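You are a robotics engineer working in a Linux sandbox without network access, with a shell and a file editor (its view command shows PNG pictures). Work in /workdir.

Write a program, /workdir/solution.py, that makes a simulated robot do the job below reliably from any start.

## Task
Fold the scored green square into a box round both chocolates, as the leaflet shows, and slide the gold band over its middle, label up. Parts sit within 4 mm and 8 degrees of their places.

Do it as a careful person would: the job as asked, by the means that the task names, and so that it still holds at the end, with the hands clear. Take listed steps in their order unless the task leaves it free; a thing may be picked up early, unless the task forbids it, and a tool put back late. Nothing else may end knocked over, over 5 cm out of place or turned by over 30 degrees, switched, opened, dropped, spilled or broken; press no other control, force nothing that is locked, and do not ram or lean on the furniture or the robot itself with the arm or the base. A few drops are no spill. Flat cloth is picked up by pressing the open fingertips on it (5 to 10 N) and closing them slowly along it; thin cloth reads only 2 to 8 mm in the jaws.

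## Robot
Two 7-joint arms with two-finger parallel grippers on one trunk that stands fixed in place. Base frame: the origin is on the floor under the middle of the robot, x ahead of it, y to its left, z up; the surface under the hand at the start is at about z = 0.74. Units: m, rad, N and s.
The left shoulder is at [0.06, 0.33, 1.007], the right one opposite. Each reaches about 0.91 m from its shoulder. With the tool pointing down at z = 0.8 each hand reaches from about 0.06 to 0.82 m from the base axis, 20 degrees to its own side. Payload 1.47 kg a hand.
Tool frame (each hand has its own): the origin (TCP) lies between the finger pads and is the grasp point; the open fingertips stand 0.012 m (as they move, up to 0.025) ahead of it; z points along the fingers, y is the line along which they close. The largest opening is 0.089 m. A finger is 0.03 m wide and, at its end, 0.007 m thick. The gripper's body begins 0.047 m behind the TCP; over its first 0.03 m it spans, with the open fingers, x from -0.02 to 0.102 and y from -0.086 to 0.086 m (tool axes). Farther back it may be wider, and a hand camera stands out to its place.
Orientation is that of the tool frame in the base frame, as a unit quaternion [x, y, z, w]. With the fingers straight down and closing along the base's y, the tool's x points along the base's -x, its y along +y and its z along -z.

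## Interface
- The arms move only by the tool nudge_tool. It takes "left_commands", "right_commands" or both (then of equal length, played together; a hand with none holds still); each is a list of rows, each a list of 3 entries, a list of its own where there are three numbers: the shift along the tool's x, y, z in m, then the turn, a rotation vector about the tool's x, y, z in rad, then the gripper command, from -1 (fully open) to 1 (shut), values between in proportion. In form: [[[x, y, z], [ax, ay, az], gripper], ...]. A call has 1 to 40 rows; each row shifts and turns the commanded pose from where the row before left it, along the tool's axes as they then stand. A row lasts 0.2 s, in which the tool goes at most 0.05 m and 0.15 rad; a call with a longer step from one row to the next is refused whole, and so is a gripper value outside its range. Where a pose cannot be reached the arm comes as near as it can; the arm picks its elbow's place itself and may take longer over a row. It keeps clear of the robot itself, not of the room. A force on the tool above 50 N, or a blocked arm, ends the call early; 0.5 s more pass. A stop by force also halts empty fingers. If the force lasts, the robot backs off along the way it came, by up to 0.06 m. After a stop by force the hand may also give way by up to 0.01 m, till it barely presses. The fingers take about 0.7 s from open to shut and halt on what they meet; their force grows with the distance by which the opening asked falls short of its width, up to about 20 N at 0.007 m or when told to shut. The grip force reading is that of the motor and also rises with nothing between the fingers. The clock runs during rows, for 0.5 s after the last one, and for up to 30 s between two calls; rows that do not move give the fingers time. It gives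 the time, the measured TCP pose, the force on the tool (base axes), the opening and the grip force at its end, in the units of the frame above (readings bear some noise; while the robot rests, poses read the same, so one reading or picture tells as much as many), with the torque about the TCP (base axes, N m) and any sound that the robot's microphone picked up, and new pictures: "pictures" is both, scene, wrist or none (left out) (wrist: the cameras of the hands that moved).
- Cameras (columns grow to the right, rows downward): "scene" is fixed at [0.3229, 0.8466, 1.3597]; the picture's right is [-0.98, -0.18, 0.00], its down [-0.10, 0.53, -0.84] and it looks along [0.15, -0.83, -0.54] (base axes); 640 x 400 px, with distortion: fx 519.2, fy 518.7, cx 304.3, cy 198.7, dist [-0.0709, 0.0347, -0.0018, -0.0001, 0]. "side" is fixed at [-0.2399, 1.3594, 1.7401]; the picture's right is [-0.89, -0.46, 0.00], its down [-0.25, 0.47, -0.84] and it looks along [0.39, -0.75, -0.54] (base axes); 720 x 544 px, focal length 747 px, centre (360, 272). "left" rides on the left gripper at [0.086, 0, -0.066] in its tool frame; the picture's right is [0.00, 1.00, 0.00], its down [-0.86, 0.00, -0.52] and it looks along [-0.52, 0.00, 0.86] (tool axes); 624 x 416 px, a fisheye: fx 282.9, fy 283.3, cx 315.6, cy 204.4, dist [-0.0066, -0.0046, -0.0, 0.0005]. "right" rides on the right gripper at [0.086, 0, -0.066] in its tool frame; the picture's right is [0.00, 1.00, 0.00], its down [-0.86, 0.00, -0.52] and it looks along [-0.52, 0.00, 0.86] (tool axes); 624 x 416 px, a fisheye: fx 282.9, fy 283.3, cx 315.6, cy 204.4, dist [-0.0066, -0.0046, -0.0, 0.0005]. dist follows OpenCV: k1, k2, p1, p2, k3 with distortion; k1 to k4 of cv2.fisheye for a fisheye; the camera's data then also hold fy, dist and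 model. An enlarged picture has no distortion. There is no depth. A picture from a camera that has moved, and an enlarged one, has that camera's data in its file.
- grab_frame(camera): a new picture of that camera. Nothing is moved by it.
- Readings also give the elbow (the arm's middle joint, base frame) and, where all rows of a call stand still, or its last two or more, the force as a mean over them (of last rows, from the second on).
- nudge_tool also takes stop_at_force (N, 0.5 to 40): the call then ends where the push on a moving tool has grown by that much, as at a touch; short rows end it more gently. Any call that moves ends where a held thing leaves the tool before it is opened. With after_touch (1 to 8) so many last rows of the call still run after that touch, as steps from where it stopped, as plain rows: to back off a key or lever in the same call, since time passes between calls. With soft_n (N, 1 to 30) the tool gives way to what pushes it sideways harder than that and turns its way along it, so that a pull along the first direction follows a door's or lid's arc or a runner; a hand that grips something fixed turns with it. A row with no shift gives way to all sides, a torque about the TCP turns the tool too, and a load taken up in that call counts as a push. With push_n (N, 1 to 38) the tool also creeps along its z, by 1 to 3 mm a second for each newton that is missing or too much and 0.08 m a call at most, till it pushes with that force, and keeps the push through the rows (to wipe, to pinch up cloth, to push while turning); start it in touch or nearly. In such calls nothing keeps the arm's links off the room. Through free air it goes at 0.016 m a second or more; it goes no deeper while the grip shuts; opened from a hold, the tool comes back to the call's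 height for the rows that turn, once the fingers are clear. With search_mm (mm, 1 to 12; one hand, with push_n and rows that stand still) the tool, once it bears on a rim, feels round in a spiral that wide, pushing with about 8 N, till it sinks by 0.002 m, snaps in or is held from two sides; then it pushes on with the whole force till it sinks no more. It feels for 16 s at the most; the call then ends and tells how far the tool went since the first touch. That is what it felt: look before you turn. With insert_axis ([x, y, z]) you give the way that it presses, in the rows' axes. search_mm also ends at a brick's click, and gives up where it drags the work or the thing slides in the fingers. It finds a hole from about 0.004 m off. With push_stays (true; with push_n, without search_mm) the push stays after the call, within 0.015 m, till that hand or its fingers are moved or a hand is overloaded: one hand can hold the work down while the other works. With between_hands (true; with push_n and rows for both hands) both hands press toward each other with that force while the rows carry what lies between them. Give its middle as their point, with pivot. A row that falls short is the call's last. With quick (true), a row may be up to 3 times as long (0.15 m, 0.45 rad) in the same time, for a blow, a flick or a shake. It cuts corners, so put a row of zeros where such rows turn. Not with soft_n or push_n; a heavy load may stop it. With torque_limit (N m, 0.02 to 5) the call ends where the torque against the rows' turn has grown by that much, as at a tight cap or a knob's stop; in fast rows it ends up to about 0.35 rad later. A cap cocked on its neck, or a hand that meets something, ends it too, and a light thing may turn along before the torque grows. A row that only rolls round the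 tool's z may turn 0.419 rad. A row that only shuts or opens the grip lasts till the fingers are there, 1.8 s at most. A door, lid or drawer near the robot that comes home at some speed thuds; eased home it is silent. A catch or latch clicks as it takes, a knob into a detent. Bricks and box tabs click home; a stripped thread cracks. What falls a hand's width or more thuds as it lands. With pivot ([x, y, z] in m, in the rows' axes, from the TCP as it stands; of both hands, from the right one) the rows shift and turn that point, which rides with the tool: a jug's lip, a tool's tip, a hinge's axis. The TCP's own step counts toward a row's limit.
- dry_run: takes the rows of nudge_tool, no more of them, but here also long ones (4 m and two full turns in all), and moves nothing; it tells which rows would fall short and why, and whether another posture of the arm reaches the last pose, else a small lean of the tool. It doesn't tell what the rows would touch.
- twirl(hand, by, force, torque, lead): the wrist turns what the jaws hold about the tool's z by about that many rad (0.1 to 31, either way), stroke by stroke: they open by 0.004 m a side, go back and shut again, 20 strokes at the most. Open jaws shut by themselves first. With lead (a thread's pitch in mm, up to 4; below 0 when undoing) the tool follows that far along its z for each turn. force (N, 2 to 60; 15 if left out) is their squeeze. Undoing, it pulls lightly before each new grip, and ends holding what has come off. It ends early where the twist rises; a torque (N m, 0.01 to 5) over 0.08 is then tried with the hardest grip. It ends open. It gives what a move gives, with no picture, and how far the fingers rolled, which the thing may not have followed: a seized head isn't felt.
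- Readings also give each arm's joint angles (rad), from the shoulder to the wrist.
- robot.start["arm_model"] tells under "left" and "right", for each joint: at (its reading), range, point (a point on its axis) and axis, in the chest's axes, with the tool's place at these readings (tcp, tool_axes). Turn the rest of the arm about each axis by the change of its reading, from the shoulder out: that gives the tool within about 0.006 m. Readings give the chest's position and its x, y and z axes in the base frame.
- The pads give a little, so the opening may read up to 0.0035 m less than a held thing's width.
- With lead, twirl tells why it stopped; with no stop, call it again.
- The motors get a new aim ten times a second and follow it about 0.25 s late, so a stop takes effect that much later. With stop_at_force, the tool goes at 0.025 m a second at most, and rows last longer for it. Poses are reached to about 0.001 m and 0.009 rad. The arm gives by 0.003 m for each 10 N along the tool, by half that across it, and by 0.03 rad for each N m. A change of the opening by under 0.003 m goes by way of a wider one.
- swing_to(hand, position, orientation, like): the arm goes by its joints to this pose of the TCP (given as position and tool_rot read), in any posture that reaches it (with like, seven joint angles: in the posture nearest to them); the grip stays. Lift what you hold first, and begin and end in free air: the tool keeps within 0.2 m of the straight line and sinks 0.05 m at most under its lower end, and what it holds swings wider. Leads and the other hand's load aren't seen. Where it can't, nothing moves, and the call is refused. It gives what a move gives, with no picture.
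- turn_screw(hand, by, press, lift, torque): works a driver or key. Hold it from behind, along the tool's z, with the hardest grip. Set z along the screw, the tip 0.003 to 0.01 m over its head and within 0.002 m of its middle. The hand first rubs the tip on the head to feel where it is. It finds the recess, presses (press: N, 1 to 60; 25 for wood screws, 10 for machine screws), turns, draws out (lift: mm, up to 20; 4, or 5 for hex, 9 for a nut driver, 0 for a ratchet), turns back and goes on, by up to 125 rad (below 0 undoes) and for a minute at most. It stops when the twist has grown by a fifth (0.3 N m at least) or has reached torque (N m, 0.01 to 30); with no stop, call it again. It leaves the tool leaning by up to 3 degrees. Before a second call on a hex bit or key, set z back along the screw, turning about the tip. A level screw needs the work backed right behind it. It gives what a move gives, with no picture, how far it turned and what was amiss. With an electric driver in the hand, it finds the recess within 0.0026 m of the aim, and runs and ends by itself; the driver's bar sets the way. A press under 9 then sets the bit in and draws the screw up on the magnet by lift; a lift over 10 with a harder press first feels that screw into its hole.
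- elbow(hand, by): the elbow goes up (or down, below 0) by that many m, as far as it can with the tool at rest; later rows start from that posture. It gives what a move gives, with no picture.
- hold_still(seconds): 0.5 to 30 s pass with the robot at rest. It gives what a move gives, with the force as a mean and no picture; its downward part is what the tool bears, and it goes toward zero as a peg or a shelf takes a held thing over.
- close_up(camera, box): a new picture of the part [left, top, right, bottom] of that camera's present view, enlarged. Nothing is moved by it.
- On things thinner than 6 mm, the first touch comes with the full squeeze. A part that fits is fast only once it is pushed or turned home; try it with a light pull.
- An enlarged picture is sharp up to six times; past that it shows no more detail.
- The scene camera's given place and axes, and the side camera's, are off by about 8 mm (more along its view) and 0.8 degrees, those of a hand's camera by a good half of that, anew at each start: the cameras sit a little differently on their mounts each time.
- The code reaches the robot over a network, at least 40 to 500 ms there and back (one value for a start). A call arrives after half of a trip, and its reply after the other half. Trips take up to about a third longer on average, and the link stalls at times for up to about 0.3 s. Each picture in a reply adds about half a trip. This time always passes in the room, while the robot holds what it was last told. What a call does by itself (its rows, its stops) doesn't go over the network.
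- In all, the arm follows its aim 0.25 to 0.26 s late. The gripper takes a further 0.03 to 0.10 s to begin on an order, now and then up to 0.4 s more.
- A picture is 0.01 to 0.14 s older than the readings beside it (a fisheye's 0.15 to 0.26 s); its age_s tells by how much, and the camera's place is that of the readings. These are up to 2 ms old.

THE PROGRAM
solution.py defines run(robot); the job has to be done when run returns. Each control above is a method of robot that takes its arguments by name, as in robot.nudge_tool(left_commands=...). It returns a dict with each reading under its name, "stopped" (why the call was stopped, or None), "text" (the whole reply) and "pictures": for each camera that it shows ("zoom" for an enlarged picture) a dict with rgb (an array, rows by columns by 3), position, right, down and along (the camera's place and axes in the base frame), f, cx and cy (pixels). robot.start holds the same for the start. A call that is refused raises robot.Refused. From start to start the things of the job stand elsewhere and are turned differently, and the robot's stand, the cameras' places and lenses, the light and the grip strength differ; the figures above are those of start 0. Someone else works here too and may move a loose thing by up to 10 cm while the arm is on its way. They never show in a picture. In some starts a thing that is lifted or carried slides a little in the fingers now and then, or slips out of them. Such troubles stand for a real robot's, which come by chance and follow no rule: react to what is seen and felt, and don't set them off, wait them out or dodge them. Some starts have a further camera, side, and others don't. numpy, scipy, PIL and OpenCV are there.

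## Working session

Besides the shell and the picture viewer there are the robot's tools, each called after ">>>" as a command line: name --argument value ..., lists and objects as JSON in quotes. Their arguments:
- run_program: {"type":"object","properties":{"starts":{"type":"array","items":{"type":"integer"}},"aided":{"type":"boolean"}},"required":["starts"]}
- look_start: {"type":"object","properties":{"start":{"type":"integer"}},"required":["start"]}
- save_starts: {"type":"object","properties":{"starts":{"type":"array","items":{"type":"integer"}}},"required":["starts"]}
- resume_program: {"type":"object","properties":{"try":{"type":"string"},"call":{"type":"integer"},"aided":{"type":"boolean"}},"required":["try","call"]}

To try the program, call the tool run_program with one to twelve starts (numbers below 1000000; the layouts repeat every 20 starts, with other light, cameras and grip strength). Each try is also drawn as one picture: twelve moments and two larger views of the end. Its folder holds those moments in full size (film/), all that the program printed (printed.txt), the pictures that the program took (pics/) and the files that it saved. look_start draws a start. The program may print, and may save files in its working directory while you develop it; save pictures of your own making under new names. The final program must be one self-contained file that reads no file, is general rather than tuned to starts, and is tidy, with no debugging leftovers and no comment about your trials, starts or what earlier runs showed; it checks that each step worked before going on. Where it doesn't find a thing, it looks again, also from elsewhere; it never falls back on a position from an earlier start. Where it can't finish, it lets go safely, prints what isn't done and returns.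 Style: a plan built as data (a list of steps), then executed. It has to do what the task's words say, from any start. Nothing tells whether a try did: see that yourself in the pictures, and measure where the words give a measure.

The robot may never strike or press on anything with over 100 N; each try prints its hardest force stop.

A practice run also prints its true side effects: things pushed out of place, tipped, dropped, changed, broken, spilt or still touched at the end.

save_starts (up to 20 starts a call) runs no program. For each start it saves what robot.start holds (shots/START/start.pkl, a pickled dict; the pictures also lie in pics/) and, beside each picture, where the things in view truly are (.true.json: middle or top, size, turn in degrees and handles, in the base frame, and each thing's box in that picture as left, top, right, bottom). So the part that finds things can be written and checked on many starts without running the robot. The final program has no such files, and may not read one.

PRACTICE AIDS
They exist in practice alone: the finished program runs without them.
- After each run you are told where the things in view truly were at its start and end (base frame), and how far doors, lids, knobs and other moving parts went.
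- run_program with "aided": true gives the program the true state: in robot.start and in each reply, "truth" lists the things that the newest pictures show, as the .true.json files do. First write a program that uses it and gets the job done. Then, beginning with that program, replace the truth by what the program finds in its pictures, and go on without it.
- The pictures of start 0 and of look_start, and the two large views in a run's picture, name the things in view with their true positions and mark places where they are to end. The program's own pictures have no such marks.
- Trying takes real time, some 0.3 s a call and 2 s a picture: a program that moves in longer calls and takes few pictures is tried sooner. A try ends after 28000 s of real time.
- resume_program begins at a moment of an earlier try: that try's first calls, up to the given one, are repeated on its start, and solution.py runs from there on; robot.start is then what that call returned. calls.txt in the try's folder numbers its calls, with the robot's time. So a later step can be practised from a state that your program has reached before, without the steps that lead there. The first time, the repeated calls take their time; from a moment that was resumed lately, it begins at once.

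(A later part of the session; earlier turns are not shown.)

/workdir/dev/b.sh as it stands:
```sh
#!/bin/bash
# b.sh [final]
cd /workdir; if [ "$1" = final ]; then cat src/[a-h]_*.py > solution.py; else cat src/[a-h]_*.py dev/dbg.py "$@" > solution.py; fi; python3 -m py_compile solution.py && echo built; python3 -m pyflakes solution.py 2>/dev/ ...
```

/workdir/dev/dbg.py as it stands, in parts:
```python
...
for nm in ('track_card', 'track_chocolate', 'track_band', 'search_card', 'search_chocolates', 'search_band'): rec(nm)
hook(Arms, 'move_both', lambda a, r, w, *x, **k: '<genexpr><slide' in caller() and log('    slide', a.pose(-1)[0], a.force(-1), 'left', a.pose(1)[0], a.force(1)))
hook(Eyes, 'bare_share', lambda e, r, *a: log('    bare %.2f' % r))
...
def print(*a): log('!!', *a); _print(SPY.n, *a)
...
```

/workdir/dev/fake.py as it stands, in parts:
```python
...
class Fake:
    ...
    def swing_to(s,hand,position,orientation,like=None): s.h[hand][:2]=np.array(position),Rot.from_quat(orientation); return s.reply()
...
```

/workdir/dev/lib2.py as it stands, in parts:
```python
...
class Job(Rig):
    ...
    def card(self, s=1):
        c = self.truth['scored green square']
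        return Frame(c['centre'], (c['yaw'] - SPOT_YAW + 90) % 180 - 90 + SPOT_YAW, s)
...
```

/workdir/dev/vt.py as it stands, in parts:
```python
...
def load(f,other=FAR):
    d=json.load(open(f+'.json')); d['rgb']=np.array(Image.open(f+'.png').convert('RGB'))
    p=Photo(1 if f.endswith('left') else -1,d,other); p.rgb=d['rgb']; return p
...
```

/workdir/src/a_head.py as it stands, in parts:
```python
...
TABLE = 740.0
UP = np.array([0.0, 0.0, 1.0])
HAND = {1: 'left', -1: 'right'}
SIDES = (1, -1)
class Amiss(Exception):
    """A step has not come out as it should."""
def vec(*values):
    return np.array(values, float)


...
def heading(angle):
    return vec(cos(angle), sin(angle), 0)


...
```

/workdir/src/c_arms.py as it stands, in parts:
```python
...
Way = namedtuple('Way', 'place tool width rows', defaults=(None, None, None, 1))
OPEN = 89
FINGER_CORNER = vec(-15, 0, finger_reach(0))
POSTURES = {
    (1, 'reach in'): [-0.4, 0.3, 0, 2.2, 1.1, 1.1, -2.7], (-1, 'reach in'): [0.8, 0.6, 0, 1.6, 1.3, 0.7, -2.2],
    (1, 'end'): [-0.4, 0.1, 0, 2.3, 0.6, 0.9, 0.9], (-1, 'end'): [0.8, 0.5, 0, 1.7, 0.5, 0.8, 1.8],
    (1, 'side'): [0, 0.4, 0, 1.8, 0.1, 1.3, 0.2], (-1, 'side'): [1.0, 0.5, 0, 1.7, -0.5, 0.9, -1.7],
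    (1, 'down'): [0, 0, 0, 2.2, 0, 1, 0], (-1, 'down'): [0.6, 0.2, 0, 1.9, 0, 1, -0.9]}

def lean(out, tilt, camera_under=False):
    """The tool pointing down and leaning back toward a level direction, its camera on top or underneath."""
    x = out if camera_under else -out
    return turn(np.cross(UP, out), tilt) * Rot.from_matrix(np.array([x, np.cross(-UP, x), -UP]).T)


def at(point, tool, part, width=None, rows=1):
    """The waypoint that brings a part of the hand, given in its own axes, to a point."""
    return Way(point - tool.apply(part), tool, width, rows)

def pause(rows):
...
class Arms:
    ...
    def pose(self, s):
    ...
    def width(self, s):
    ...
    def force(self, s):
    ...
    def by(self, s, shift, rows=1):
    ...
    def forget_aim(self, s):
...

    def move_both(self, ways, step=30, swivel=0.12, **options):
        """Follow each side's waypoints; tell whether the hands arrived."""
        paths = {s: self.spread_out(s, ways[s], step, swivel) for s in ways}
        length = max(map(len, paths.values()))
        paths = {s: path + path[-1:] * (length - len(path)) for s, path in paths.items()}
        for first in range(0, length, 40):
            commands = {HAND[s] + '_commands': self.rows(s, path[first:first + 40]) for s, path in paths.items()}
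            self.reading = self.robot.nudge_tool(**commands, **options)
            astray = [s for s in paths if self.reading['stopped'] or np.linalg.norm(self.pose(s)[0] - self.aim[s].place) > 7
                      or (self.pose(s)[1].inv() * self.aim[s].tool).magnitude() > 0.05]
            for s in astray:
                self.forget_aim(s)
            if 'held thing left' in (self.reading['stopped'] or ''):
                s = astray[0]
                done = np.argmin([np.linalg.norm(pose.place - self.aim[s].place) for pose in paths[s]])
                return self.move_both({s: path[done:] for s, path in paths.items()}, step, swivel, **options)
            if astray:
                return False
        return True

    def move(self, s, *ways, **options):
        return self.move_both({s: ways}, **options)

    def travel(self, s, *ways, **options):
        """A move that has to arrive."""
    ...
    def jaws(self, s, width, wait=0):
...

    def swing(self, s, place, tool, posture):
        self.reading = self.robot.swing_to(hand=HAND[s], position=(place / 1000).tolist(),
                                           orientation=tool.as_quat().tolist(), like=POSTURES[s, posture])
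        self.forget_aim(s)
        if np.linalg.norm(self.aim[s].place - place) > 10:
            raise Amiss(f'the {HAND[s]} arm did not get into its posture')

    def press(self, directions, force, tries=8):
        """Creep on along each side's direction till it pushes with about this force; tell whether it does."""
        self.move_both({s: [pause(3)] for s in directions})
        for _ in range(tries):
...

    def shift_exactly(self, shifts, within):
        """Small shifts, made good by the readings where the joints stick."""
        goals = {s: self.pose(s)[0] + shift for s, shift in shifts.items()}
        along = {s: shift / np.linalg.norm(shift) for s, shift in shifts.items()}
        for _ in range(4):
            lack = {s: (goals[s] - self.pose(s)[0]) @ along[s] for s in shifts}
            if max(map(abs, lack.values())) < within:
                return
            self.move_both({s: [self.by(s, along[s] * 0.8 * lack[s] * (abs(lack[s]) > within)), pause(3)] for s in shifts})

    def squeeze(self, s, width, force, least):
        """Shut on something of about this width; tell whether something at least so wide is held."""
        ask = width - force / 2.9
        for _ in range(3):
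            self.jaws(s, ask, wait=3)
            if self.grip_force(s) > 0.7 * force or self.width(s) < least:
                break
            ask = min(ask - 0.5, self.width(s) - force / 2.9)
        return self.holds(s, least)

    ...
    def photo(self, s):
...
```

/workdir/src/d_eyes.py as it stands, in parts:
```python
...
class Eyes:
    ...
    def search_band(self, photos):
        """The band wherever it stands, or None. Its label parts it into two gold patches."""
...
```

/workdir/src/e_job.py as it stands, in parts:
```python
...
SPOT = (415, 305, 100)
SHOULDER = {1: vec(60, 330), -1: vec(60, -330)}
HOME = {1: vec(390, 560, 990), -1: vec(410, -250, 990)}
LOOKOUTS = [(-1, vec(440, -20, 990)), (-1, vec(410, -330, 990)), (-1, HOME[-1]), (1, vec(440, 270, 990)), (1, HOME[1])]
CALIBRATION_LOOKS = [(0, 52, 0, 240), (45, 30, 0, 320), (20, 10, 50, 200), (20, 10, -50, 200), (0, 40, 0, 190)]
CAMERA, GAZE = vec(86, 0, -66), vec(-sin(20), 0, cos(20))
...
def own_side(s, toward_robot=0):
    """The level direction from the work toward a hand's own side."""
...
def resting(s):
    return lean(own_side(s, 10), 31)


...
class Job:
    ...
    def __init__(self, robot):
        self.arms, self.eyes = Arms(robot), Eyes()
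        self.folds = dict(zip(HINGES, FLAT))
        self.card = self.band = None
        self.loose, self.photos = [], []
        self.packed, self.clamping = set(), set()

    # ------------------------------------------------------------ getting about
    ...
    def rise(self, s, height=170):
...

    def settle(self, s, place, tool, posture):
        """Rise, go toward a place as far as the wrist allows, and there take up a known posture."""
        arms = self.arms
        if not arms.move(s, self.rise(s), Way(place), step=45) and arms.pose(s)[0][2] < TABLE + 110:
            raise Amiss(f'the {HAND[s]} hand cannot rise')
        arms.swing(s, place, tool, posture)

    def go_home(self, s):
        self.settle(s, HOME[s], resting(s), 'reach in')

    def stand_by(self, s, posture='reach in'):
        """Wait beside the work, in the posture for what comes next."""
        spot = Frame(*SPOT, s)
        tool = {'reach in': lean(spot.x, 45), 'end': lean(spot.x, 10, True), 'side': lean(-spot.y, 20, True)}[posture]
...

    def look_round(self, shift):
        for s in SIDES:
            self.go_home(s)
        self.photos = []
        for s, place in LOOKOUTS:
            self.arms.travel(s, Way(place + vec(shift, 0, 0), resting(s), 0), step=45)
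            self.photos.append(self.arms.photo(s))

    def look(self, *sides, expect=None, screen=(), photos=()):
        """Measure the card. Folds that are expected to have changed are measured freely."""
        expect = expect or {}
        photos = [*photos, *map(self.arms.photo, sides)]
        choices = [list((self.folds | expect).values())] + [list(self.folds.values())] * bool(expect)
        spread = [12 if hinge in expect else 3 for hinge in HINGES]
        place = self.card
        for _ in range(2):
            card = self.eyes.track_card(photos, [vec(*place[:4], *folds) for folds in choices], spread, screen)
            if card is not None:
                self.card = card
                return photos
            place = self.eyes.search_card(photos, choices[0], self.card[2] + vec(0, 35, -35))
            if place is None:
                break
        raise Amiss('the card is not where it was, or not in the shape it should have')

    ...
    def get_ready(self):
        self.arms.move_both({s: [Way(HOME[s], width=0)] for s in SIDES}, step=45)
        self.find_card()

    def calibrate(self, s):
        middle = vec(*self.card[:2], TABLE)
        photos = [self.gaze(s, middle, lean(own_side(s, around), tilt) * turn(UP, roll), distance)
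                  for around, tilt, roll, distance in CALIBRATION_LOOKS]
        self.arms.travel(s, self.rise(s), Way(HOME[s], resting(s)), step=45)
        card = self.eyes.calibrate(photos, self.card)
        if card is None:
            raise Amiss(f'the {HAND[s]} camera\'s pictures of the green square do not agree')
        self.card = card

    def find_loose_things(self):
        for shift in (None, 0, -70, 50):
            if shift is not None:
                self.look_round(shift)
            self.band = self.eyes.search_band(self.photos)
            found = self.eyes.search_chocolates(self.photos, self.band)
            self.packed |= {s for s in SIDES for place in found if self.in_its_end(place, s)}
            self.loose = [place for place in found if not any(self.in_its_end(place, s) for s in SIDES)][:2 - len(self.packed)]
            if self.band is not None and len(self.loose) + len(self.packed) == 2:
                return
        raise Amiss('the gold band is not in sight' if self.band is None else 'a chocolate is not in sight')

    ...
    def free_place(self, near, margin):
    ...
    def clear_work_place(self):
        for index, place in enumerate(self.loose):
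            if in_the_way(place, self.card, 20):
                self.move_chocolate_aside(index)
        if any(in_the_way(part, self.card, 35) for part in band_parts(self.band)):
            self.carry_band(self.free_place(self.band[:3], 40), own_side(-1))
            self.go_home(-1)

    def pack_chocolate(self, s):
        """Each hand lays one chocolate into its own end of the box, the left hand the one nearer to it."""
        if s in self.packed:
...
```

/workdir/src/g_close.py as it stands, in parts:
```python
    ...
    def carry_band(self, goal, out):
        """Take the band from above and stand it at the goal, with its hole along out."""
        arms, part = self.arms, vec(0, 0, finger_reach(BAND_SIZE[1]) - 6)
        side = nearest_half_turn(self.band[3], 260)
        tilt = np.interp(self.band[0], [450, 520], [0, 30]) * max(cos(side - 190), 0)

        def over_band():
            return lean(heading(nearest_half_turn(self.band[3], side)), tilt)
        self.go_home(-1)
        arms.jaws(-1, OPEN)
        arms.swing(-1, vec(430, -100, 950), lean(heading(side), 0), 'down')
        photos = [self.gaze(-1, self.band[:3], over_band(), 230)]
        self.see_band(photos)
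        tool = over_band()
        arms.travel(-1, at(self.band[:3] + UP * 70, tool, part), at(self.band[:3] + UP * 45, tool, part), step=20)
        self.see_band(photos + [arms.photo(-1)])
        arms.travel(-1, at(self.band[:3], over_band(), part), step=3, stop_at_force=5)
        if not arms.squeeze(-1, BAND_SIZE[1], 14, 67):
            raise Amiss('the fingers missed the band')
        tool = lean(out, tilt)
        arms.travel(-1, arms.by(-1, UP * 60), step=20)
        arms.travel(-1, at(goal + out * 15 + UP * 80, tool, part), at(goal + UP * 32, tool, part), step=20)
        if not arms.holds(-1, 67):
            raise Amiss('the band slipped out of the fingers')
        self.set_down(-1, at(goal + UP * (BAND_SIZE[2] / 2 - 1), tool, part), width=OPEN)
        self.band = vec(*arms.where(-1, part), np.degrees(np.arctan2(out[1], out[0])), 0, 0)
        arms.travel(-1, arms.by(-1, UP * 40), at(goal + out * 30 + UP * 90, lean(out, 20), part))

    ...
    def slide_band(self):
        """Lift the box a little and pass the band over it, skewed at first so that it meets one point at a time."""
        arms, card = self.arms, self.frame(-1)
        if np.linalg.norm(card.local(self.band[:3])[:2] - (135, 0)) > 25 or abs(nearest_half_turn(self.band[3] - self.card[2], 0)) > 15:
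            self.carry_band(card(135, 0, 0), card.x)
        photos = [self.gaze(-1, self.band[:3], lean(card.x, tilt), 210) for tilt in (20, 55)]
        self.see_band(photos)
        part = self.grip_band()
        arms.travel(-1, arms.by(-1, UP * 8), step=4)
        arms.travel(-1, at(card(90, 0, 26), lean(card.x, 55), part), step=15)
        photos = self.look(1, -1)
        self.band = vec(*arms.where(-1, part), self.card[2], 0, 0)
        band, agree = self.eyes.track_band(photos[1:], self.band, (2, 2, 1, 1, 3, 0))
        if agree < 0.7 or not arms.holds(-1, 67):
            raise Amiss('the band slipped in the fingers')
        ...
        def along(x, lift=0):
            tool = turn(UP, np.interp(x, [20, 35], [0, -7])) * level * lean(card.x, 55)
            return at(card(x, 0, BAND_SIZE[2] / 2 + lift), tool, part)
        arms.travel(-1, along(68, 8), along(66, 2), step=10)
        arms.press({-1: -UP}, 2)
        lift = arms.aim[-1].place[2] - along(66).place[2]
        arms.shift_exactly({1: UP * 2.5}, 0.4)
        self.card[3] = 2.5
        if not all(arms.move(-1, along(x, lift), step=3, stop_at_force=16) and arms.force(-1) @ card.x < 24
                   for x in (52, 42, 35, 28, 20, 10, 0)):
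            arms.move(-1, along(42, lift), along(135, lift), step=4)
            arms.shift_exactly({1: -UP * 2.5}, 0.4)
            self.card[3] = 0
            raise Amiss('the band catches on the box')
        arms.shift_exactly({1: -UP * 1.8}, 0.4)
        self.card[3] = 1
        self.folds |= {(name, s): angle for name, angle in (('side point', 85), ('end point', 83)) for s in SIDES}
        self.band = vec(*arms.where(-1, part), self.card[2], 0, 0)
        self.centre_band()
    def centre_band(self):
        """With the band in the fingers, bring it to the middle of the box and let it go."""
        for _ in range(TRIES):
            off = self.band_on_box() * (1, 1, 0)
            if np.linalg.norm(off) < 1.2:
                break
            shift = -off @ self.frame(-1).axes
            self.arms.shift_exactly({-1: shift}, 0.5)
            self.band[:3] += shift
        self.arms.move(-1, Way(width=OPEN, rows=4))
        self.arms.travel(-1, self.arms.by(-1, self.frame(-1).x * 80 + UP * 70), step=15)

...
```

```bash
cd /workdir; for s in 4 12; do sed -n '/slide the band on (/,$p' runs/031_start$s/log.txt | grep 'slide \[\|band \[\|!!\|shifted\|stop\|squeeze' | cut -c1-150 | head -34; echo; done; cat runs/031_start8/elbows.txt | head -8 | cut -c1-230
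```

```text
    band [368.5  49.6 761.9 -80.7 -11.   -4.2] 0.90 err [-0.5  0.6 -2.1] -0.7 tilt 16
    band [368.3  49.  763.3 -80.7 -15.3  -5.9] 0.91 err [-0.7 -0.  -0.7] -0.7 tilt 16
    squeeze -1 True ask 67.2 w 72.8 f 15.7
    stop 433 set_down<carry_band<slide_band<attempt<attempt<r stopped in row 8 (right hand): the force on the tool changed by as muc
    band [436.1 171.2 757.4 -79.6  -0.2  -0.3] 0.91 err [-0.9  0.2 -0.6] -0.6 tilt 0
    squeeze -1 True ask 66.1 w 71.4 f 15.9
    band [425.5 218.7 766.2 100.7   0.    0. ] 0.94 err [-0.5 -0.3 -0.8] -0.3 tilt 0
    shifted [array([402.9, 357.4, 774.5])]
    slide [421.9 239.2 768.4] [ 0.2 -1.2  3.6] left [403.  357.7 774.5] [-0.7  1.  -0.4]
    slide [422.  247.6 768.6] [-0.4 -3.7  5.3] left [403.3 359.  774.3] [ 0.   2.7 -1.4]
    slide [422.7 252.6 768.3] [ 0.7 -8.2  5.3] left [403.6 362.  774.9] [-0.3  7.2 -2.3]
    slide [421.8 260.2 767.7] [  0.2 -11.8   9.9] left [403.1 359.9 775.2] [ 0.6  4.8 -0.6]
    slide [421.7 265.6 767.5] [  0.7 -10.8   5.5] left [403.4 364.  774.8] [-1.5 10.7 -2.5]
    shifted [array([403. , 358.4, 772.4])]
!! slide the band on: the band catches on the box
    stop 468 set_down<let_go<find_band_again<attempt<attempt< stopped in row 3 (right hand): the force on the tool changed by as muc
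    band [433.2 179.7 757.7  92.6  -0.4  -0.8] 0.91 err [-0.8 -0.3 -0.3] -0.4 tilt 0
    squeeze -1 True ask 66.1 w 71.7 f 16.0
    band [425.3 220.5 763.1 100.5  -0.2   0. ] 0.94 err [-0.7 -0.5 -0.9] -0.5 tilt 0
    shifted [array([402.6, 358.3, 774.7])]
    slide [422.  239.3 767.3] [ 0.5 -0.9  3.2] left [402.7 358.4 774.7] [-0.5  0.8 -1.1]
    slide [420.7 247.8 767.5] [ 0.7 -2.5  1.8] left [402.5 360.  774.4] [-0.4  3.1 -1.6]
    slide [420.9 252.5 767.3] [ 1.2 -6.6  2.1] left [402.8 362.3 774.9] [-1.   6.7 -1.8]
    slide [422.9 257.1 767.1] [  1.5 -11.3   5.3] left [403.4 365.4 775. ] [-0.6  9.7 -1.8]
    shifted [array([403.3, 359.4, 771.9])]
!! slide the band on: the band catches on the box
    stop 509 set_down<let_go<find_band_again<attempt<attempt< stopped in row 3 (right hand): the force on the tool changed by as muc
    band [432.2 182.1 757.3  93.2   0.2  -0.2] 0.91 err [-0.8  0.1 -0.7] 0.2 tilt 0
    squeeze -1 True ask 66.1 w 71.7 f 16.1
    band [428.3 220.1 766.2 100.3  -0.3   0. ] 0.95 err [-0.7  0.1 -0.8] 0.3 tilt 0
    shifted [array([403.1, 359.5, 774. ])]
    slide [429.1 235.5 767.6] [-0.1 -7.1  5.1] left [403.8 363.7 774.5] [-0.4  6.   0.4]
    shifted [array([404. , 360.3, 772. ])]
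!! slide the band on: the band catches on the box

    band [385.3  51.  761.4 133.3   3.5   8. ] 0.90 err [ 0.3 -1.  -1.6] -0.7 tilt 7
    band [385.5  51.3 761.5 133.3   3.3   7. ] 0.92 err [ 0.5 -0.7 -1.5] -0.7 tilt 7
    squeeze -1 True ask 67.2 w 74.2 f 16.7
    stop 429 set_down<carry_band<slide_band<attempt<attempt<r stopped in row 11 (right hand): the force on the tool changed by as mu
    band [448.7 177.4 757.9 -77.8  -0.7   0.2] 0.90 err [ 0.7 -0.6 -0.1] -0.8 tilt 0
    squeeze -1 True ask 66.1 w 71.4 f 16.4
    band [440.2 222.2 766.3 102.3   0.3   0. ] 0.93 err [ 1.2 -0.8  0.3] 0.3 tilt 0
    shifted [array([408.8, 357.9, 774.8])]
    slide [433.3 240.8 770.5] [-0.9 -3.2  4.2] left [408.9 358.1 774.9] [ 0.8  1.3 -0.9]
    slide [432.4 248.2 770.7] [-0.8 -5.   3.9] left [408.9 359.7 774.6] [ 0.1  3.4 -2.6]
    slide [432.5 252.6 770.5] [ -0.2 -10.5   6.5] left [409.1 362.1 774.9] [ 0.6  8.8 -2.2]
    shifted [array([408.5, 357.6, 772.3])]
!! slide the band on: the band catches on the box
    stop 462 set_down<let_go<find_band_again<attempt<attempt< stopped in row 2 (right hand): the force on the tool changed by as muc
    band [446.9 184.1 757.5  95.6   1.   -0.5] 0.90 err [ 0.9 -0.9 -0.5] -0.4 tilt 0
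    squeeze -1 True ask 66.1 w 71.4 f 17.2
    band [438.9 222.7 767.  102.8   1.    0. ] 0.94 err [ 0.9 -1.3 -1. ] -0.2 tilt 0
    shifted [array([408.6, 357.4, 774.4])]
    slide [431.4 243.  768.6] [ 0.9 -0.4  0.8] left [408.5 357.7 774.3] [-0.1  0.7 -1.2]
    slide [430.2 251.1 768.7] [ 1.6 -5.4  2.8] left [408.6 360.  774.2] [ 0.   3.5 -1.8]
    slide [431.1 255.4 768.4] [ 0.9 -8.5  2.5] left [409.1 363.5 774.5] [-0.1  7.7 -1.4]
    slide [431.8 260.7 768.5] [  1.3 -10.1   3.1] left [408.8 363.8 774.8] [-2.3  8.  -1.1]
    shifted [array([408.4, 357.8, 772.4])]
!! slide the band on: the band catches on the box
    stop 507 set_down<let_go<find_band_again<attempt<attempt< stopped in row 2 (right hand): the force on the tool changed by as muc
    band [445.5 180.6 757.5  94.4   1.   -0.7] 0.90 err [ 0.5 -0.4 -0.5] -0.6 tilt 0
    squeeze -1 True ask 66.1 w 71.7 f 16.6
    band [436.8 220.3 765.9 102.8   0.1   0. ] 0.94 err [ 0.8 -0.7 -1.1] -0.2 tilt 0
    shifted [array([408.4, 357.6, 775.3])]
    slide [431.8 242.4 769.2] [ 0.9 -0.3  0.4] left [408.4 357.9 775.1] [ 0.5  0.7 -1. ]
    slide [430.3 250.7 769.4] [ 0.8 -4.   1.6] left [408.5 359.8 775.1] [-0.2  3.9 -1.8]
    slide [431.  255.4 769.2] [ 1.5 -6.9  3.3] left [408.6 362.9 774.8] [-1.3  7.6 -3. ]
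    slide [432.  259.9 769.1] [  2.4 -12.1   3.6] left [408.5 365.  775.4] [-1.1 10.5 -2.6]
    shifted [array([408.4, 357.7, 772.8])]

1 get_ready<attempt<attempt<run< l [390,558,989] e[61,294,1304] q[-1.0,-0.3,0.4,2.2,0.1,1.2,2.4] r [410,-249,992] e[1,-355,1295] q[0.3,-0.4,-0.1,2.4,-0.0,1.2,-2.9]
2 settle<go_home<look_round<find l [391,558,989] e[61,294,1304] q[-1.0,-0.3,0.4,2.2,0.1,1.2,2.4] r [410,-249,992] e[1,-355,1295] q[0.3,-0.4,-0.1,2.4,-0.0,1.2,-2.9]
3 swing<settle<go_home<look_roun l [390,560,990] e[81,358,1300] q[-0.7,-0.1,-0.2,2.1,0.5,1.4,-2.2] r [410,-249,992] e[1,-355,1295] q[0.3,-0.4,-0.1,2.4,-0.0,1.2,-2.9]
4 settle<go_home<look_round<find l [390,560,990] e[81,358,1300] q[-0.7,-0.1,-0.2,2.1,0.5,1.4,-2.2] r [409,-249,992] e[1,-355,1295] q[0.3,-0.4,-0.1,2.4,-0.0,1.2,-2.9]
5 swing<settle<go_home<look_roun l [390,560,990] e[81,358,1300] q[-0.7,-0.1,-0.2,2.1,0.5,1.4,-2.2] r [410,-250,990] e[0,-325,1298] q[-0.1,-0.4,0.0,2.4,0.6,1.2,-1.9]
6 look_round<find_card<get_ready l [390,560,990] e[81,358,1300] q[-0.7,-0.1,-0.2,2.1,0.5,1.4,-2.2] r [436,-22,990] e[63,-311,1304] q[0.1,-0.1,0.4,2.2,0.7,0.9,-1.5]
9 look_round<find_card<get_ready l [390,560,990] e[81,358,1300] q[-0.7,-0.1,-0.2,2.1,0.5,1.4,-2.2] r [410,-315,991] e[13,-333,1302] q[-0.2,-0.3,-0.1,2.4,0.5,1.3,-2.0]
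10 get_ready<attempt<attempt<run< l [390,560,990] e[81,358,1300] q[-0.7,-0.1,-0.2,2.1,0.5,1.4,-2.2] r [411,-253,990] e[-1,-325,1297] q[-0.1,-0.4,-0.0,2.4,0.6,1.2,-1.9]
```

View /workdir/runs/031_start8/film.png

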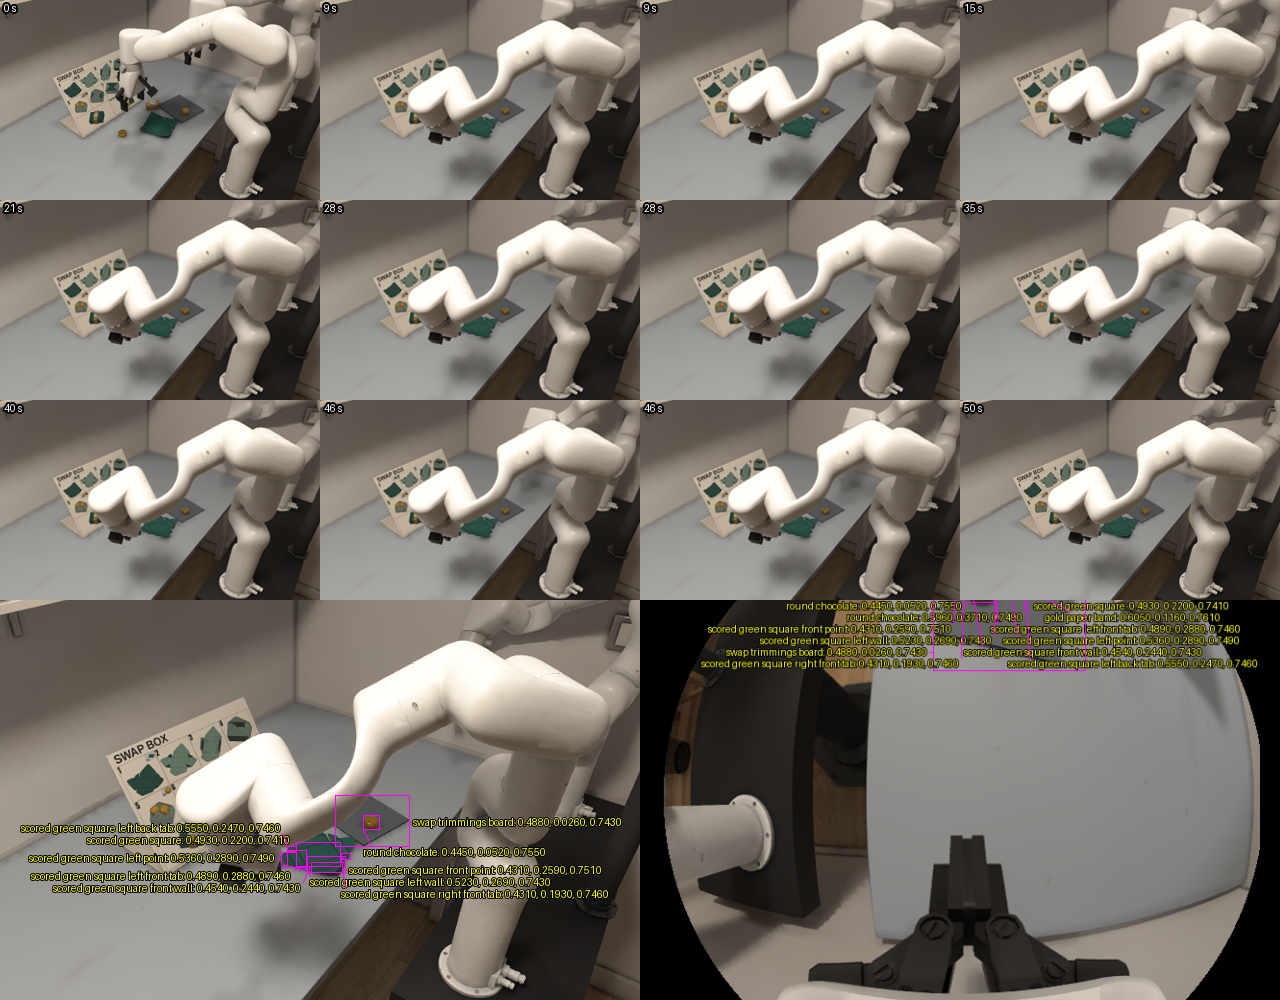

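```bash
cd /workdir; cat > dev/t2.py <<'E'
import json,glob,numpy as np,cv2
ims=[]
for S in range(20):
    f=glob.glob(f'shots/{S}/pics/*scene.png')[0]; d=json.load(open(f[:-4]+'.json')); im=cv2.imread(f)
    A=np.array([d['right'],d['down'],d['along']]); K=np.array([[d['f'],0,d['cx']],[0,d.get('fy',d['f']),d['cy']],[0,0,1]])
    def px(p): return cv2.projectPoints(((np.array(p,float)-d['position'])@A.T)[None],np.zeros(3),np.zeros(3),K,np.array(d.get('dist',[0]*5),float))[0].reshape(-1,2)
    for y,c in ((-.4,(0,255,0)),(-.5,(0,0,255)),(-.6,(255,0,0))):
        for q in px([[x,y,.74] for x in np.arange(.3,.9,.05)]): cv2.circle(im,tuple(int(v) for v in q),2,c,-1)
    c=px([[.55,-.5,.74]])[0].astype(int); im=cv2.copyMakeBorder(im,100,100,200,200,0)[c[1]+30:c[1]+170,c[0]+50:c[0]+350].copy()
    cv2.putText(im,str(S),(5,15),0,.5,(0,255,255)); ims.append(im)
cv2.imwrite('dev/m.png',np.vstack([np.hstack(ims[i:i+5]) for i in range(0,20,5)]))
E
python3 dev/t2.py; python3 - <<'E'
import re
for S in (4,12):
    R=[]
    for l in open(f'/workdir/runs/031_start{S}/elbows.txt'):
        m=re.search(r' r (\[.*?\]) e(\[.*?\]) q(\[.*?\])',l); R.append((eval(m[2])[1],l.split()[0],l.split()[1],m[1],m[2],m[3]))
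    seen=set()
    for r in sorted(R):
        if r[2][:12] not in seen and r[0]<-370: seen.add(r[2][:12]); print(S,*r[1:])
E
python3 dev/layouts.py 2>/dev/null | cut -c1-170 | head -22
```

```text
4 92 settle<go_home<clear_work_plac [374,9,910] [221,-450,1226] [-0.9,0.8,1.7,2.3,-0.7,0.8,-0.6]
4 91 carry_band<clear_work_place<at [377,5,841] [257,-445,1197] [-0.8,0.8,1.5,2.4,-0.9,0.7,-0.4]
12 287 settle<go_home<pack_chocolate< [410,-249,990] [29,-392,1295] [0.6,-0.4,-0.7,2.3,0.4,1.3,-2.0]
12 268 gaze<grasp_chocolate<pack_choc [381,-211,872] [13,-383,1298] [0.5,-0.4,-0.5,2.8,0.8,0.7,-1.9]Traceback (most recent call last):
  File "/workdir/dev/t2.py", line 11, in <module>
    cv2.imwrite('dev/m.png',np.vstack([np.hstack(ims[i:i+5]) for i in range(0,20,5)]))
                                       ~~~~~~~~~^^^^^^^^^^^^
    return _nx.concatenate(arrs, 1, dtype=dtype, casting=casting)
           ~~~~~~~~~~~~~~~^^^^^^^^^^^^^^^^^^^^^^^^^^^^^^^^^^^^^^^
ValueError: all the input array dimensions except for the concatenation axis must match exactly, but along dimension 0, the array at index 0 has size 140 and the array at index 4 has size 54
```

View /workdir/dev/m.png

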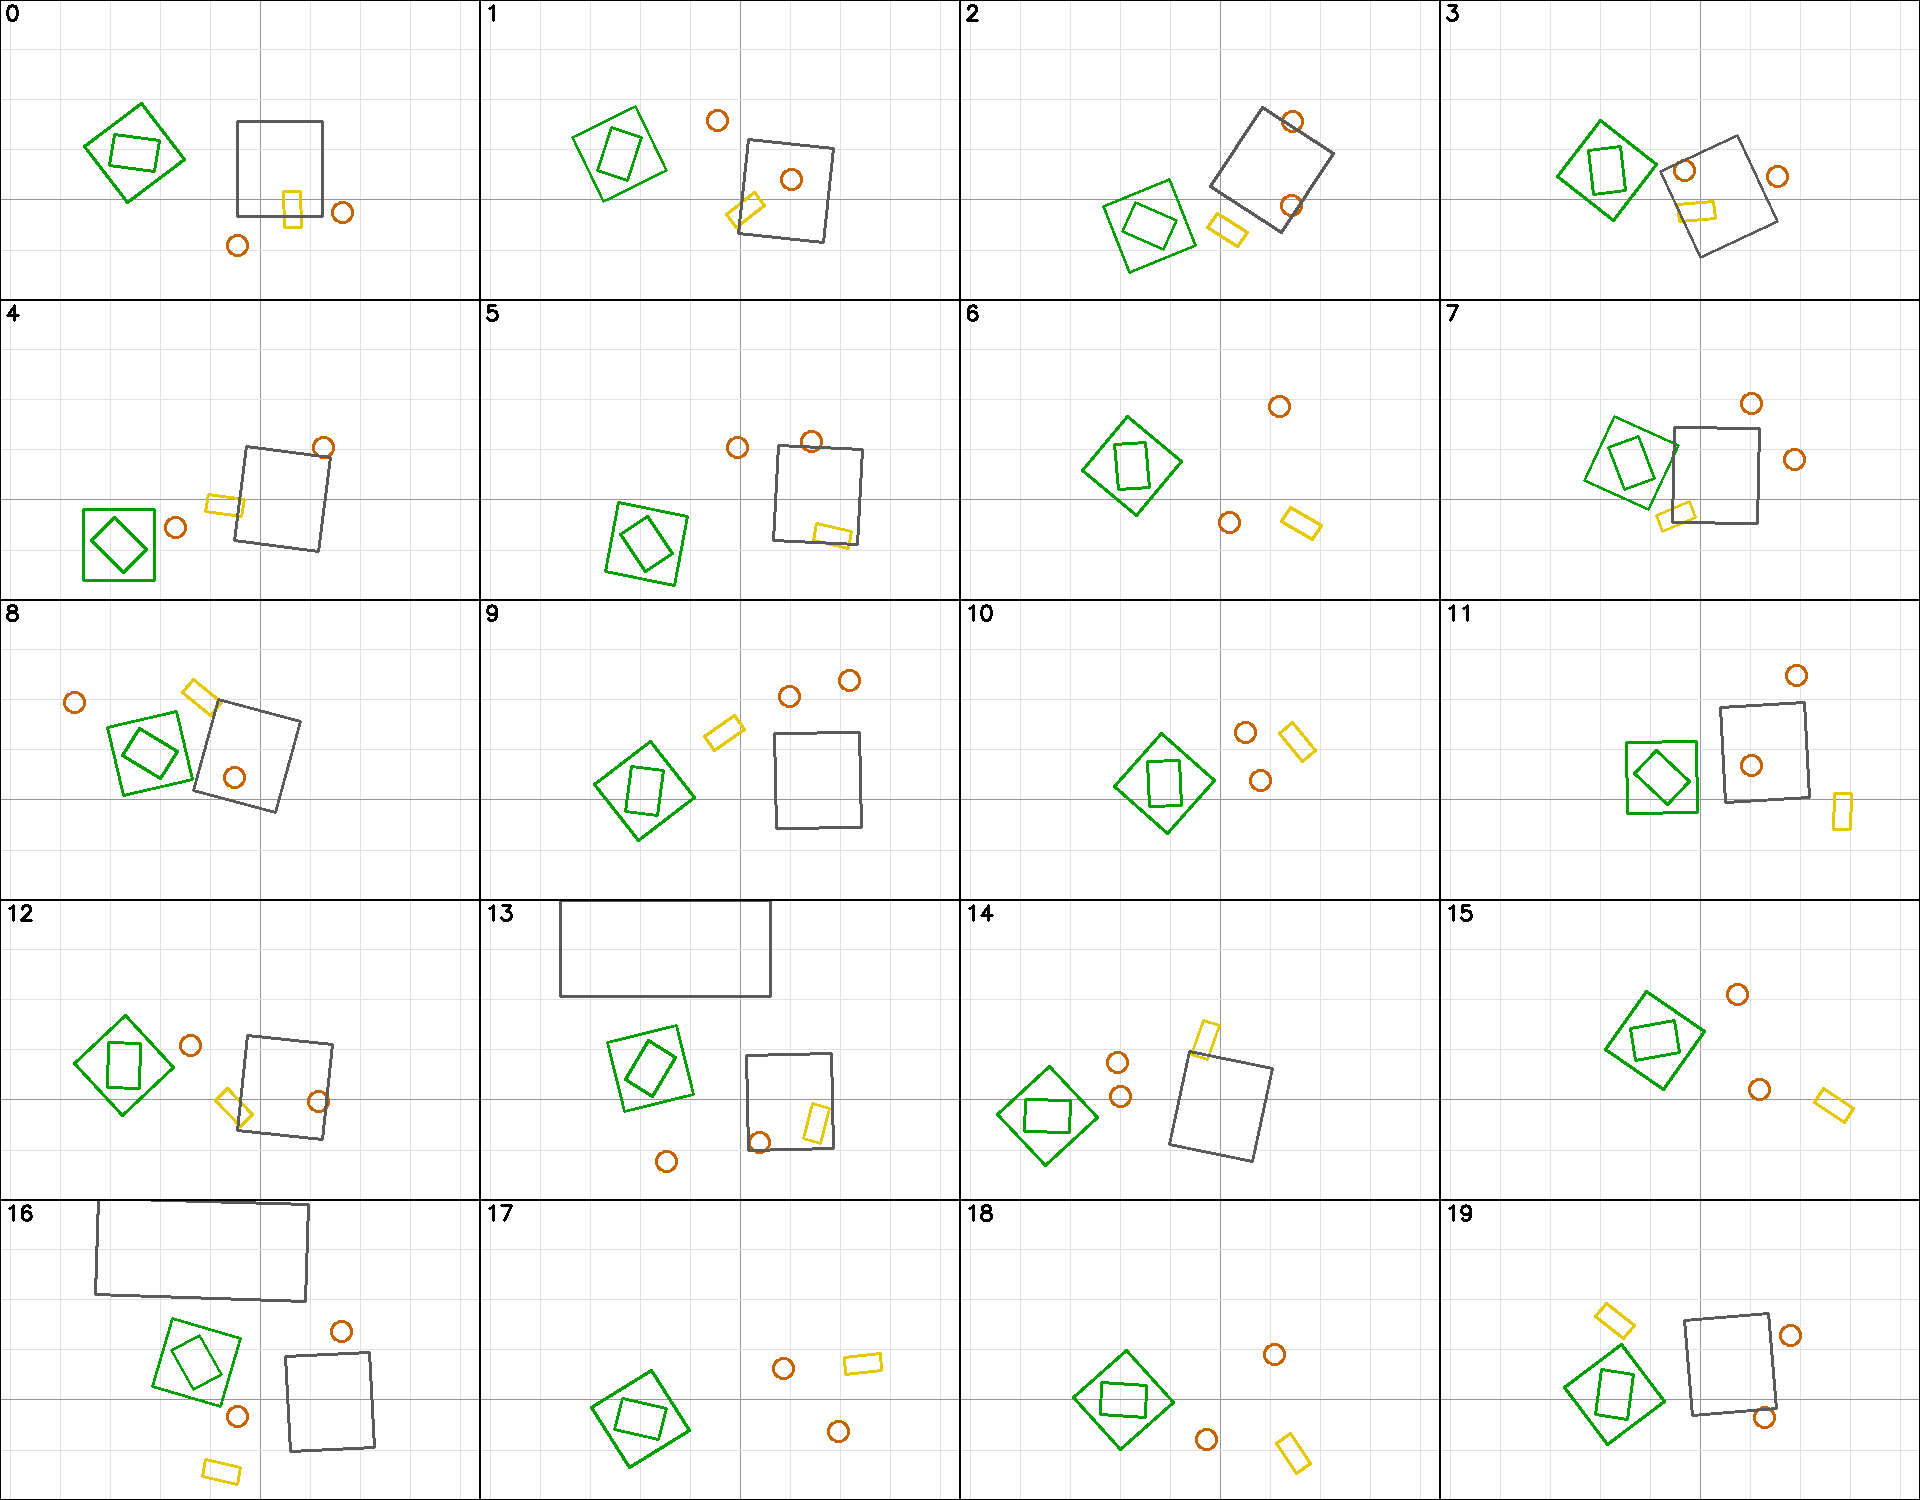

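```bash
cd /workdir; sed -i 's/copyMakeBorder(im,100,100,200,200,0)\[c\[1\]+30:c\[1\]+170,c\[0\]+50:c\[0\]+350\]/copyMakeBorder(im,300,300,400,400,0)[c[1]+230:c[1]+370,c[0]+250:c[0]+550]/' dev/t2.py; python3 dev/t2.py; grep -n '^8[0-9] \|^9[0-4] ' runs/031_start4/elbows.txt | sed 's/ l \[.* r / r /' | cut -c1-150
```

```text
44:82 carry_band<clear_work_place<at r [386,70,816] e[237,-280,1240] q[0.1,0.6,0.9,2.0,-0.6,0.9,1.4]
45:85 carry_band<clear_work_place<at r [386,70,773] e[260,-272,1218] q[0.1,0.6,0.8,2.0,-0.7,0.8,1.5]
46:86 jaws<squeeze<carry_band<clear_ r [386,70,773] e[260,-272,1218] q[0.1,0.6,0.8,2.0,-0.7,0.8,1.5]
47:87 carry_band<clear_work_place<at r [388,69,834] e[232,-282,1245] q[0.0,0.5,0.9,2.0,-0.5,0.9,1.4]
48:88 carry_band<clear_work_place<at r [370,40,784] e[285,-332,1201] q[-0.2,0.8,1.2,2.1,-0.9,0.9,-0.2]
49:89 set_down<carry_band<clear_work r [370,41,776] e[288,-329,1194] q[-0.2,0.8,1.2,2.1,-1.0,0.9,-0.2]
50:90 jaws<set_down<carry_band<clear r [370,41,776] e[290,-328,1197] q[-0.2,0.8,1.2,2.1,-1.0,0.9,-0.2]
51:91 carry_band<clear_work_place<at r [377,5,841] e[257,-445,1197] q[-0.8,0.8,1.5,2.4,-0.9,0.7,-0.4]
52:92 settle<go_home<clear_work_plac r [374,9,910] e[221,-450,1226] q[-0.9,0.8,1.7,2.3,-0.7,0.8,-0.6]
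53:93 swing<settle<go_home<clear_wor r [410,-250,991] e[-2,-322,1297] q[-0.1,-0.4,0.0,2.4,0.6,1.2,-1.9]
54:94 settle<go_home<bring_card<atte r [410,-250,988] e[-1,-324,1297] q[-0.1,-0.4,0.0,2.4,0.6,1.2,-1.9]
```

View /workdir/dev/m.png

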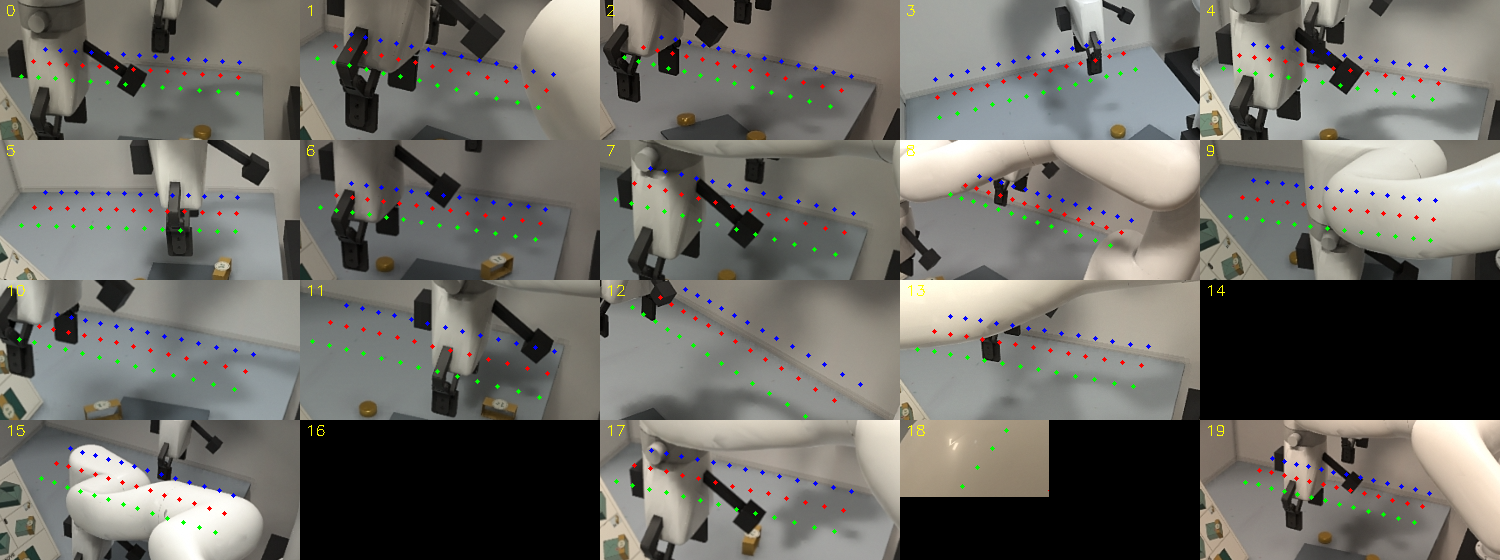

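```bash
cd /workdir; python3 - <<'E'
def sub(p,*pairs):
    s=open(p).read()
    for a,b in pairs:
        assert a in s,(p,a); s=s.replace(a,b)
    open(p,'w').write(s)
open('dev/ed.py','w').write('''def sub(p,*pairs):
    p='/workdir/'+p; s=open(p).read()
    for a,b in pairs:
        if isinstance(a,tuple):
            i=s.index(a[0]); a=s[i:s.index(a[1],i)]
        assert a in s,(p,a); s=s.replace(a,b)
    open(p,'w').write(s)
''')
exec(open('dev/ed.py').read())
sub('src/c_arms.py',
("FINGER_CORNER =","SHOULDER = {1: vec(60, 330), -1: vec(60, -330)}\nELBOW_LIMIT = -385\nFINGER_CORNER ="),
("(1, 'down'): [0, 0, 0, 2.2, 0, 1, 0], (-1, 'down'): [0.6, 0.2, 0, 1.9, 0, 1, -0.9]}","}"),
("-1.7],\n    }","-1.7]}"),
("def move_both(self, ways, step=30, swivel=0.12, **options):\n        \"\"\"Follow each side's waypoints; tell whether the hands arrived.\"\"\"",
 "def move_both(self, ways, step=30, swivel=0.12, slack=7, **options):\n        \"\"\"Follow each side's waypoints; tell whether the hands arrived, to within the slack.\"\"\""),
(".place) > 7\n",".place) > slack\n"),("magnitude() > 0.05]","magnitude() > slack / 140]"),
("step, swivel, **options)\n            if astray:\n                return False\n","step, swivel, slack, **options)\n            self.tuck_elbow()\n            if astray:\n                return False\n"),
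("    def move(self, s, *ways","""    def tuck_elbow(self):
        \"\"\"The right elbow stays off the wall beside the table.\"\"\"
        if self.reading['right_elbow'][1] * 1000 < ELBOW_LIMIT and self.reading['right_elbow'][2] < 1.28:
            self.reading = {**self.robot.elbow(hand='right', by=0.1), 'stopped': self.reading['stopped']}

    def move(self, s, *ways"""),
(("    def swing(","        self.forget_aim(s)\n        if np.linalg"),'''    def swing(self, s, place, tool, posture):
        """Go by the joints into a named posture; 'down' is with the elbow on top and the tool hanging."""
        if posture == 'down':
            arm = complex(*(place[:2] - SHOULDER[s]))
            like = [-s * np.angle(arm), 0, 0, 2, 0, 1, s * np.angle(complex(*tool.as_matrix()[:2, 0]) / arm)]
        else:
            like = POSTURES[s, posture]
        self.reading = self.robot.swing_to(hand=HAND[s], position=(place / 1000).tolist(),
                                           orientation=tool.as_quat().tolist(), like=[float(angle) for angle in like])
'''),
(("    def shift_exactly(","    def squeeze("),'''    def shift_exactly(self, shifts, within, against=None):
        """Small shifts, made good by the readings where the joints stick, or where the hand pushed against gives way."""
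        def place(s):
            return self.pose(s)[0] - (self.pose(against)[0] if against else 0)
        goals = {s: place(s) + shift for s, shift in shifts.items()}
        along = {s: shift / np.linalg.norm(shift) for s, shift in shifts.items()}
        for _ in range(7 if against else 4):
            lack = {s: (goals[s] - place(s)) @ along[s] for s in shifts}
            if max(map(abs, lack.values())) < within or max(np.linalg.norm(self.force(s)) for s in shifts) > 28:
                return
            self.move_both({s: [self.by(s, along[s] * (1 if against else 0.8) * lack[s] * (abs(lack[s]) > within)), pause(3)]
                            for s in shifts}, step=4, slack=25)

'''))
sub('src/e_job.py',
("SHOULDER = {1: vec(60, 330), -1: vec(60, -330)}\n",""),
(("HOME = {","CALIBRATION"),'''HOME = {1: vec(390, 560, 990), -1: vec(370, -260, 1000)}
LOOKOUTS = {-1: [(vec(440, 20, 990), 31), (vec(440, -120, 990), 31), (vec(420, -250, 1000), 12)],
            1: [(vec(440, 270, 990), 31), (HOME[1], 31)]}
'''),
("    return lean(own_side(s, 10), 31)","    return lean(own_side(s, 10), LOOKOUTS[s][-1][1])"),
(("    def settle(","    def go_home"),'''    def settle(self, s, place, tool, posture):
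        """Rise, take up a known posture well away from the wall on the right, and go to a place."""
        arms, halt = self.arms, vec(place[0], max(place[1], -20), place[2])
        if self.settled[s] is arms.aim[s] and np.allclose(arms.aim[s].place, place, atol=10) and arms.aim[s].tool.approx_equal(tool, 0.05):
            return
        if not arms.move(s, self.rise(s), Way(halt), step=45) and arms.pose(s)[0][2] < TABLE + 110:
            raise Amiss(f'the {HAND[s]} hand cannot rise')
        arms.swing(s, halt, tool, posture)
        if place[1] < halt[1]:
            arms.travel(s, Way(place, tool), step=45)
        self.settled[s] = arms.aim[s]

'''),
("        self.packed, self.clamping = set(), set()","        self.packed, self.clamping = set(), set()\n        self.settled = dict.fromkeys(SIDES)"),
(("    def look_round(","    def look("),'''    def look_round(self, shift, sides=(-1, 1)):
        for s in sides[::-1]:
            self.go_home(s)
        self.photos = []
        for s in sides:
            for place, tilt in LOOKOUTS[s]:
                self.arms.travel(s, Way(place + vec(shift, 0, 0), lean(own_side(s, 10), tilt), 0), step=45)
                self.photos.append(self.arms.photo(s))

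'''),
("        self.arms.move_both({s: [Way(HOME[s], width=0)] for s in SIDES}, step=45)\n",""),
("        self.arms.travel(s, self.rise(s), Way(HOME[s], resting(s)), step=45)\n        card = self.eyes.calibrate","        self.go_home(s)\n        card = self.eyes.calibrate"),
("            self.carry_band(self.free_place(self.band[:3], 40), own_side(-1))\n","            self.carry_band(self.free_place(self.band[:3], 40), own_side(-1))\n"))
sub('src/g_close.py',
("        self.go_home(-1)\n        arms.jaws(-1, OPEN)\n        arms.swing(-1, vec(430, -100, 950), lean(heading(side), 0), 'down')\n",
 "        self.settle(-1, vec(440, -20, 950), lean(heading(side), 0), 'down')\n        arms.jaws(-1, OPEN)\n"),
("        arms.travel(-1, arms.by(-1, UP * 40), at(goal + out * 30 + UP * 90, lean(out, 20), part))","        arms.travel(-1, arms.by(-1, UP * 50))"),
("            self.carry_band(card(135, 0, 0), card.x)\n","            self.carry_band(card(135, 0, 0), card.x)\n        self.stand_by(-1)\n"),
("arms.move(-1, along(x, lift), step=3, stop_at_force=16) and arms.force(-1) @ card.x < 24\n","arms.move(-1, along(x, lift), step=3, slack=25, stop_at_force=20) and arms.force(-1) @ card.x < 28\n"),
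("            arms.move(-1, along(42, lift), along(135, lift), step=4)","            arms.move(-1, along(42, lift), along(135, lift), step=4, slack=25)"),
("self.arms.shift_exactly({-1: shift}, 0.5)","self.arms.shift_exactly({-1: shift}, 0.5, against=1)"),
(("        self.go_home(-1)\n        self.photos = [self.gaze","        band = self.eyes.search_band(self.photos)"),"        self.look_round(0, (-1,))\n        self.stand_by(-1)\n        self.photos.append(self.arms.photo(-1))\n"))
sub('dev/dbg.py',("    slide', a.pose(-1)[0], a.force(-1), 'left', a.pose(1)[0], a.force(1))","    slide', (a.pose(-1)[0] - a.pose(1)[0]), a.force(-1), 'left', a.pose(1)[0], a.force(1), a.width(1))"))
E
sed -n 1,32p src/f_fold.py; dev/b.sh
```

```text
    # ------------------------------------------------------------ raising the walls

    def card_is_off(self, distance, angle):
        return np.linalg.norm(self.card[:2] - SPOT[:2]) > distance or abs(self.card[2] - SPOT[2]) > angle

    def bring_card(self):
        """Draw the card to the work place under two fingertips; it follows them with some slip."""
        arms, width, slip = self.arms, 56, 0.22
        tips = vec(0, 0, finger_reach(width))
        if self.folds == dict(zip(HINGES, FLAT)):
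            self.card[2] = nearest_half_turn(self.card[2], SPOT[2])
        if not self.card_is_off(8, 3):
            return
        self.go_home(-1)
        arms.travel(1, self.rise(1))
        arms.swing(1, self.frame(1)(0, 0, 200), lean(heading(self.card[2] - 90), 0, True), 'down')
        arms.travel(1, at(self.frame(1)(0, 0, 90), arms.aim[1].tool, tips, width))
        for _ in range(16):
            self.look(1)
            if not self.card_is_off(8, 3):
                return
            shift, swivel = vec(*(SPOT[:2] - self.card[:2]), 0), np.clip(SPOT[2] - self.card[2], -30, 30)
            swivel *= np.linalg.norm(shift) < 110
            shift /= max(1, np.linalg.norm(shift) / 45)
            start = self.frame(1).origin - shift * slip
            tool = lean(heading(self.card[2] - 90 - swivel * slip), 0, True)
            arms.travel(1, at(start + UP * 30, tool, tips, width), at(start + UP * 12, tool, tips))
            arms.move(1, at(start - UP * 0.5, tool, tips), step=3, stop_at_force=8)
            arms.press({1: -UP}, 6)
            arms.move(1, Way(arms.aim[1].place + shift * (1 + 2 * slip), turn(UP, swivel * (1 + 2 * slip)) * tool), step=6, swivel=0.05)
            arms.move(1, Way(arms.aim[1].place + UP * 3, width=width + 6))
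            arms.travel(1, arms.by(1, UP * 85))
built
```

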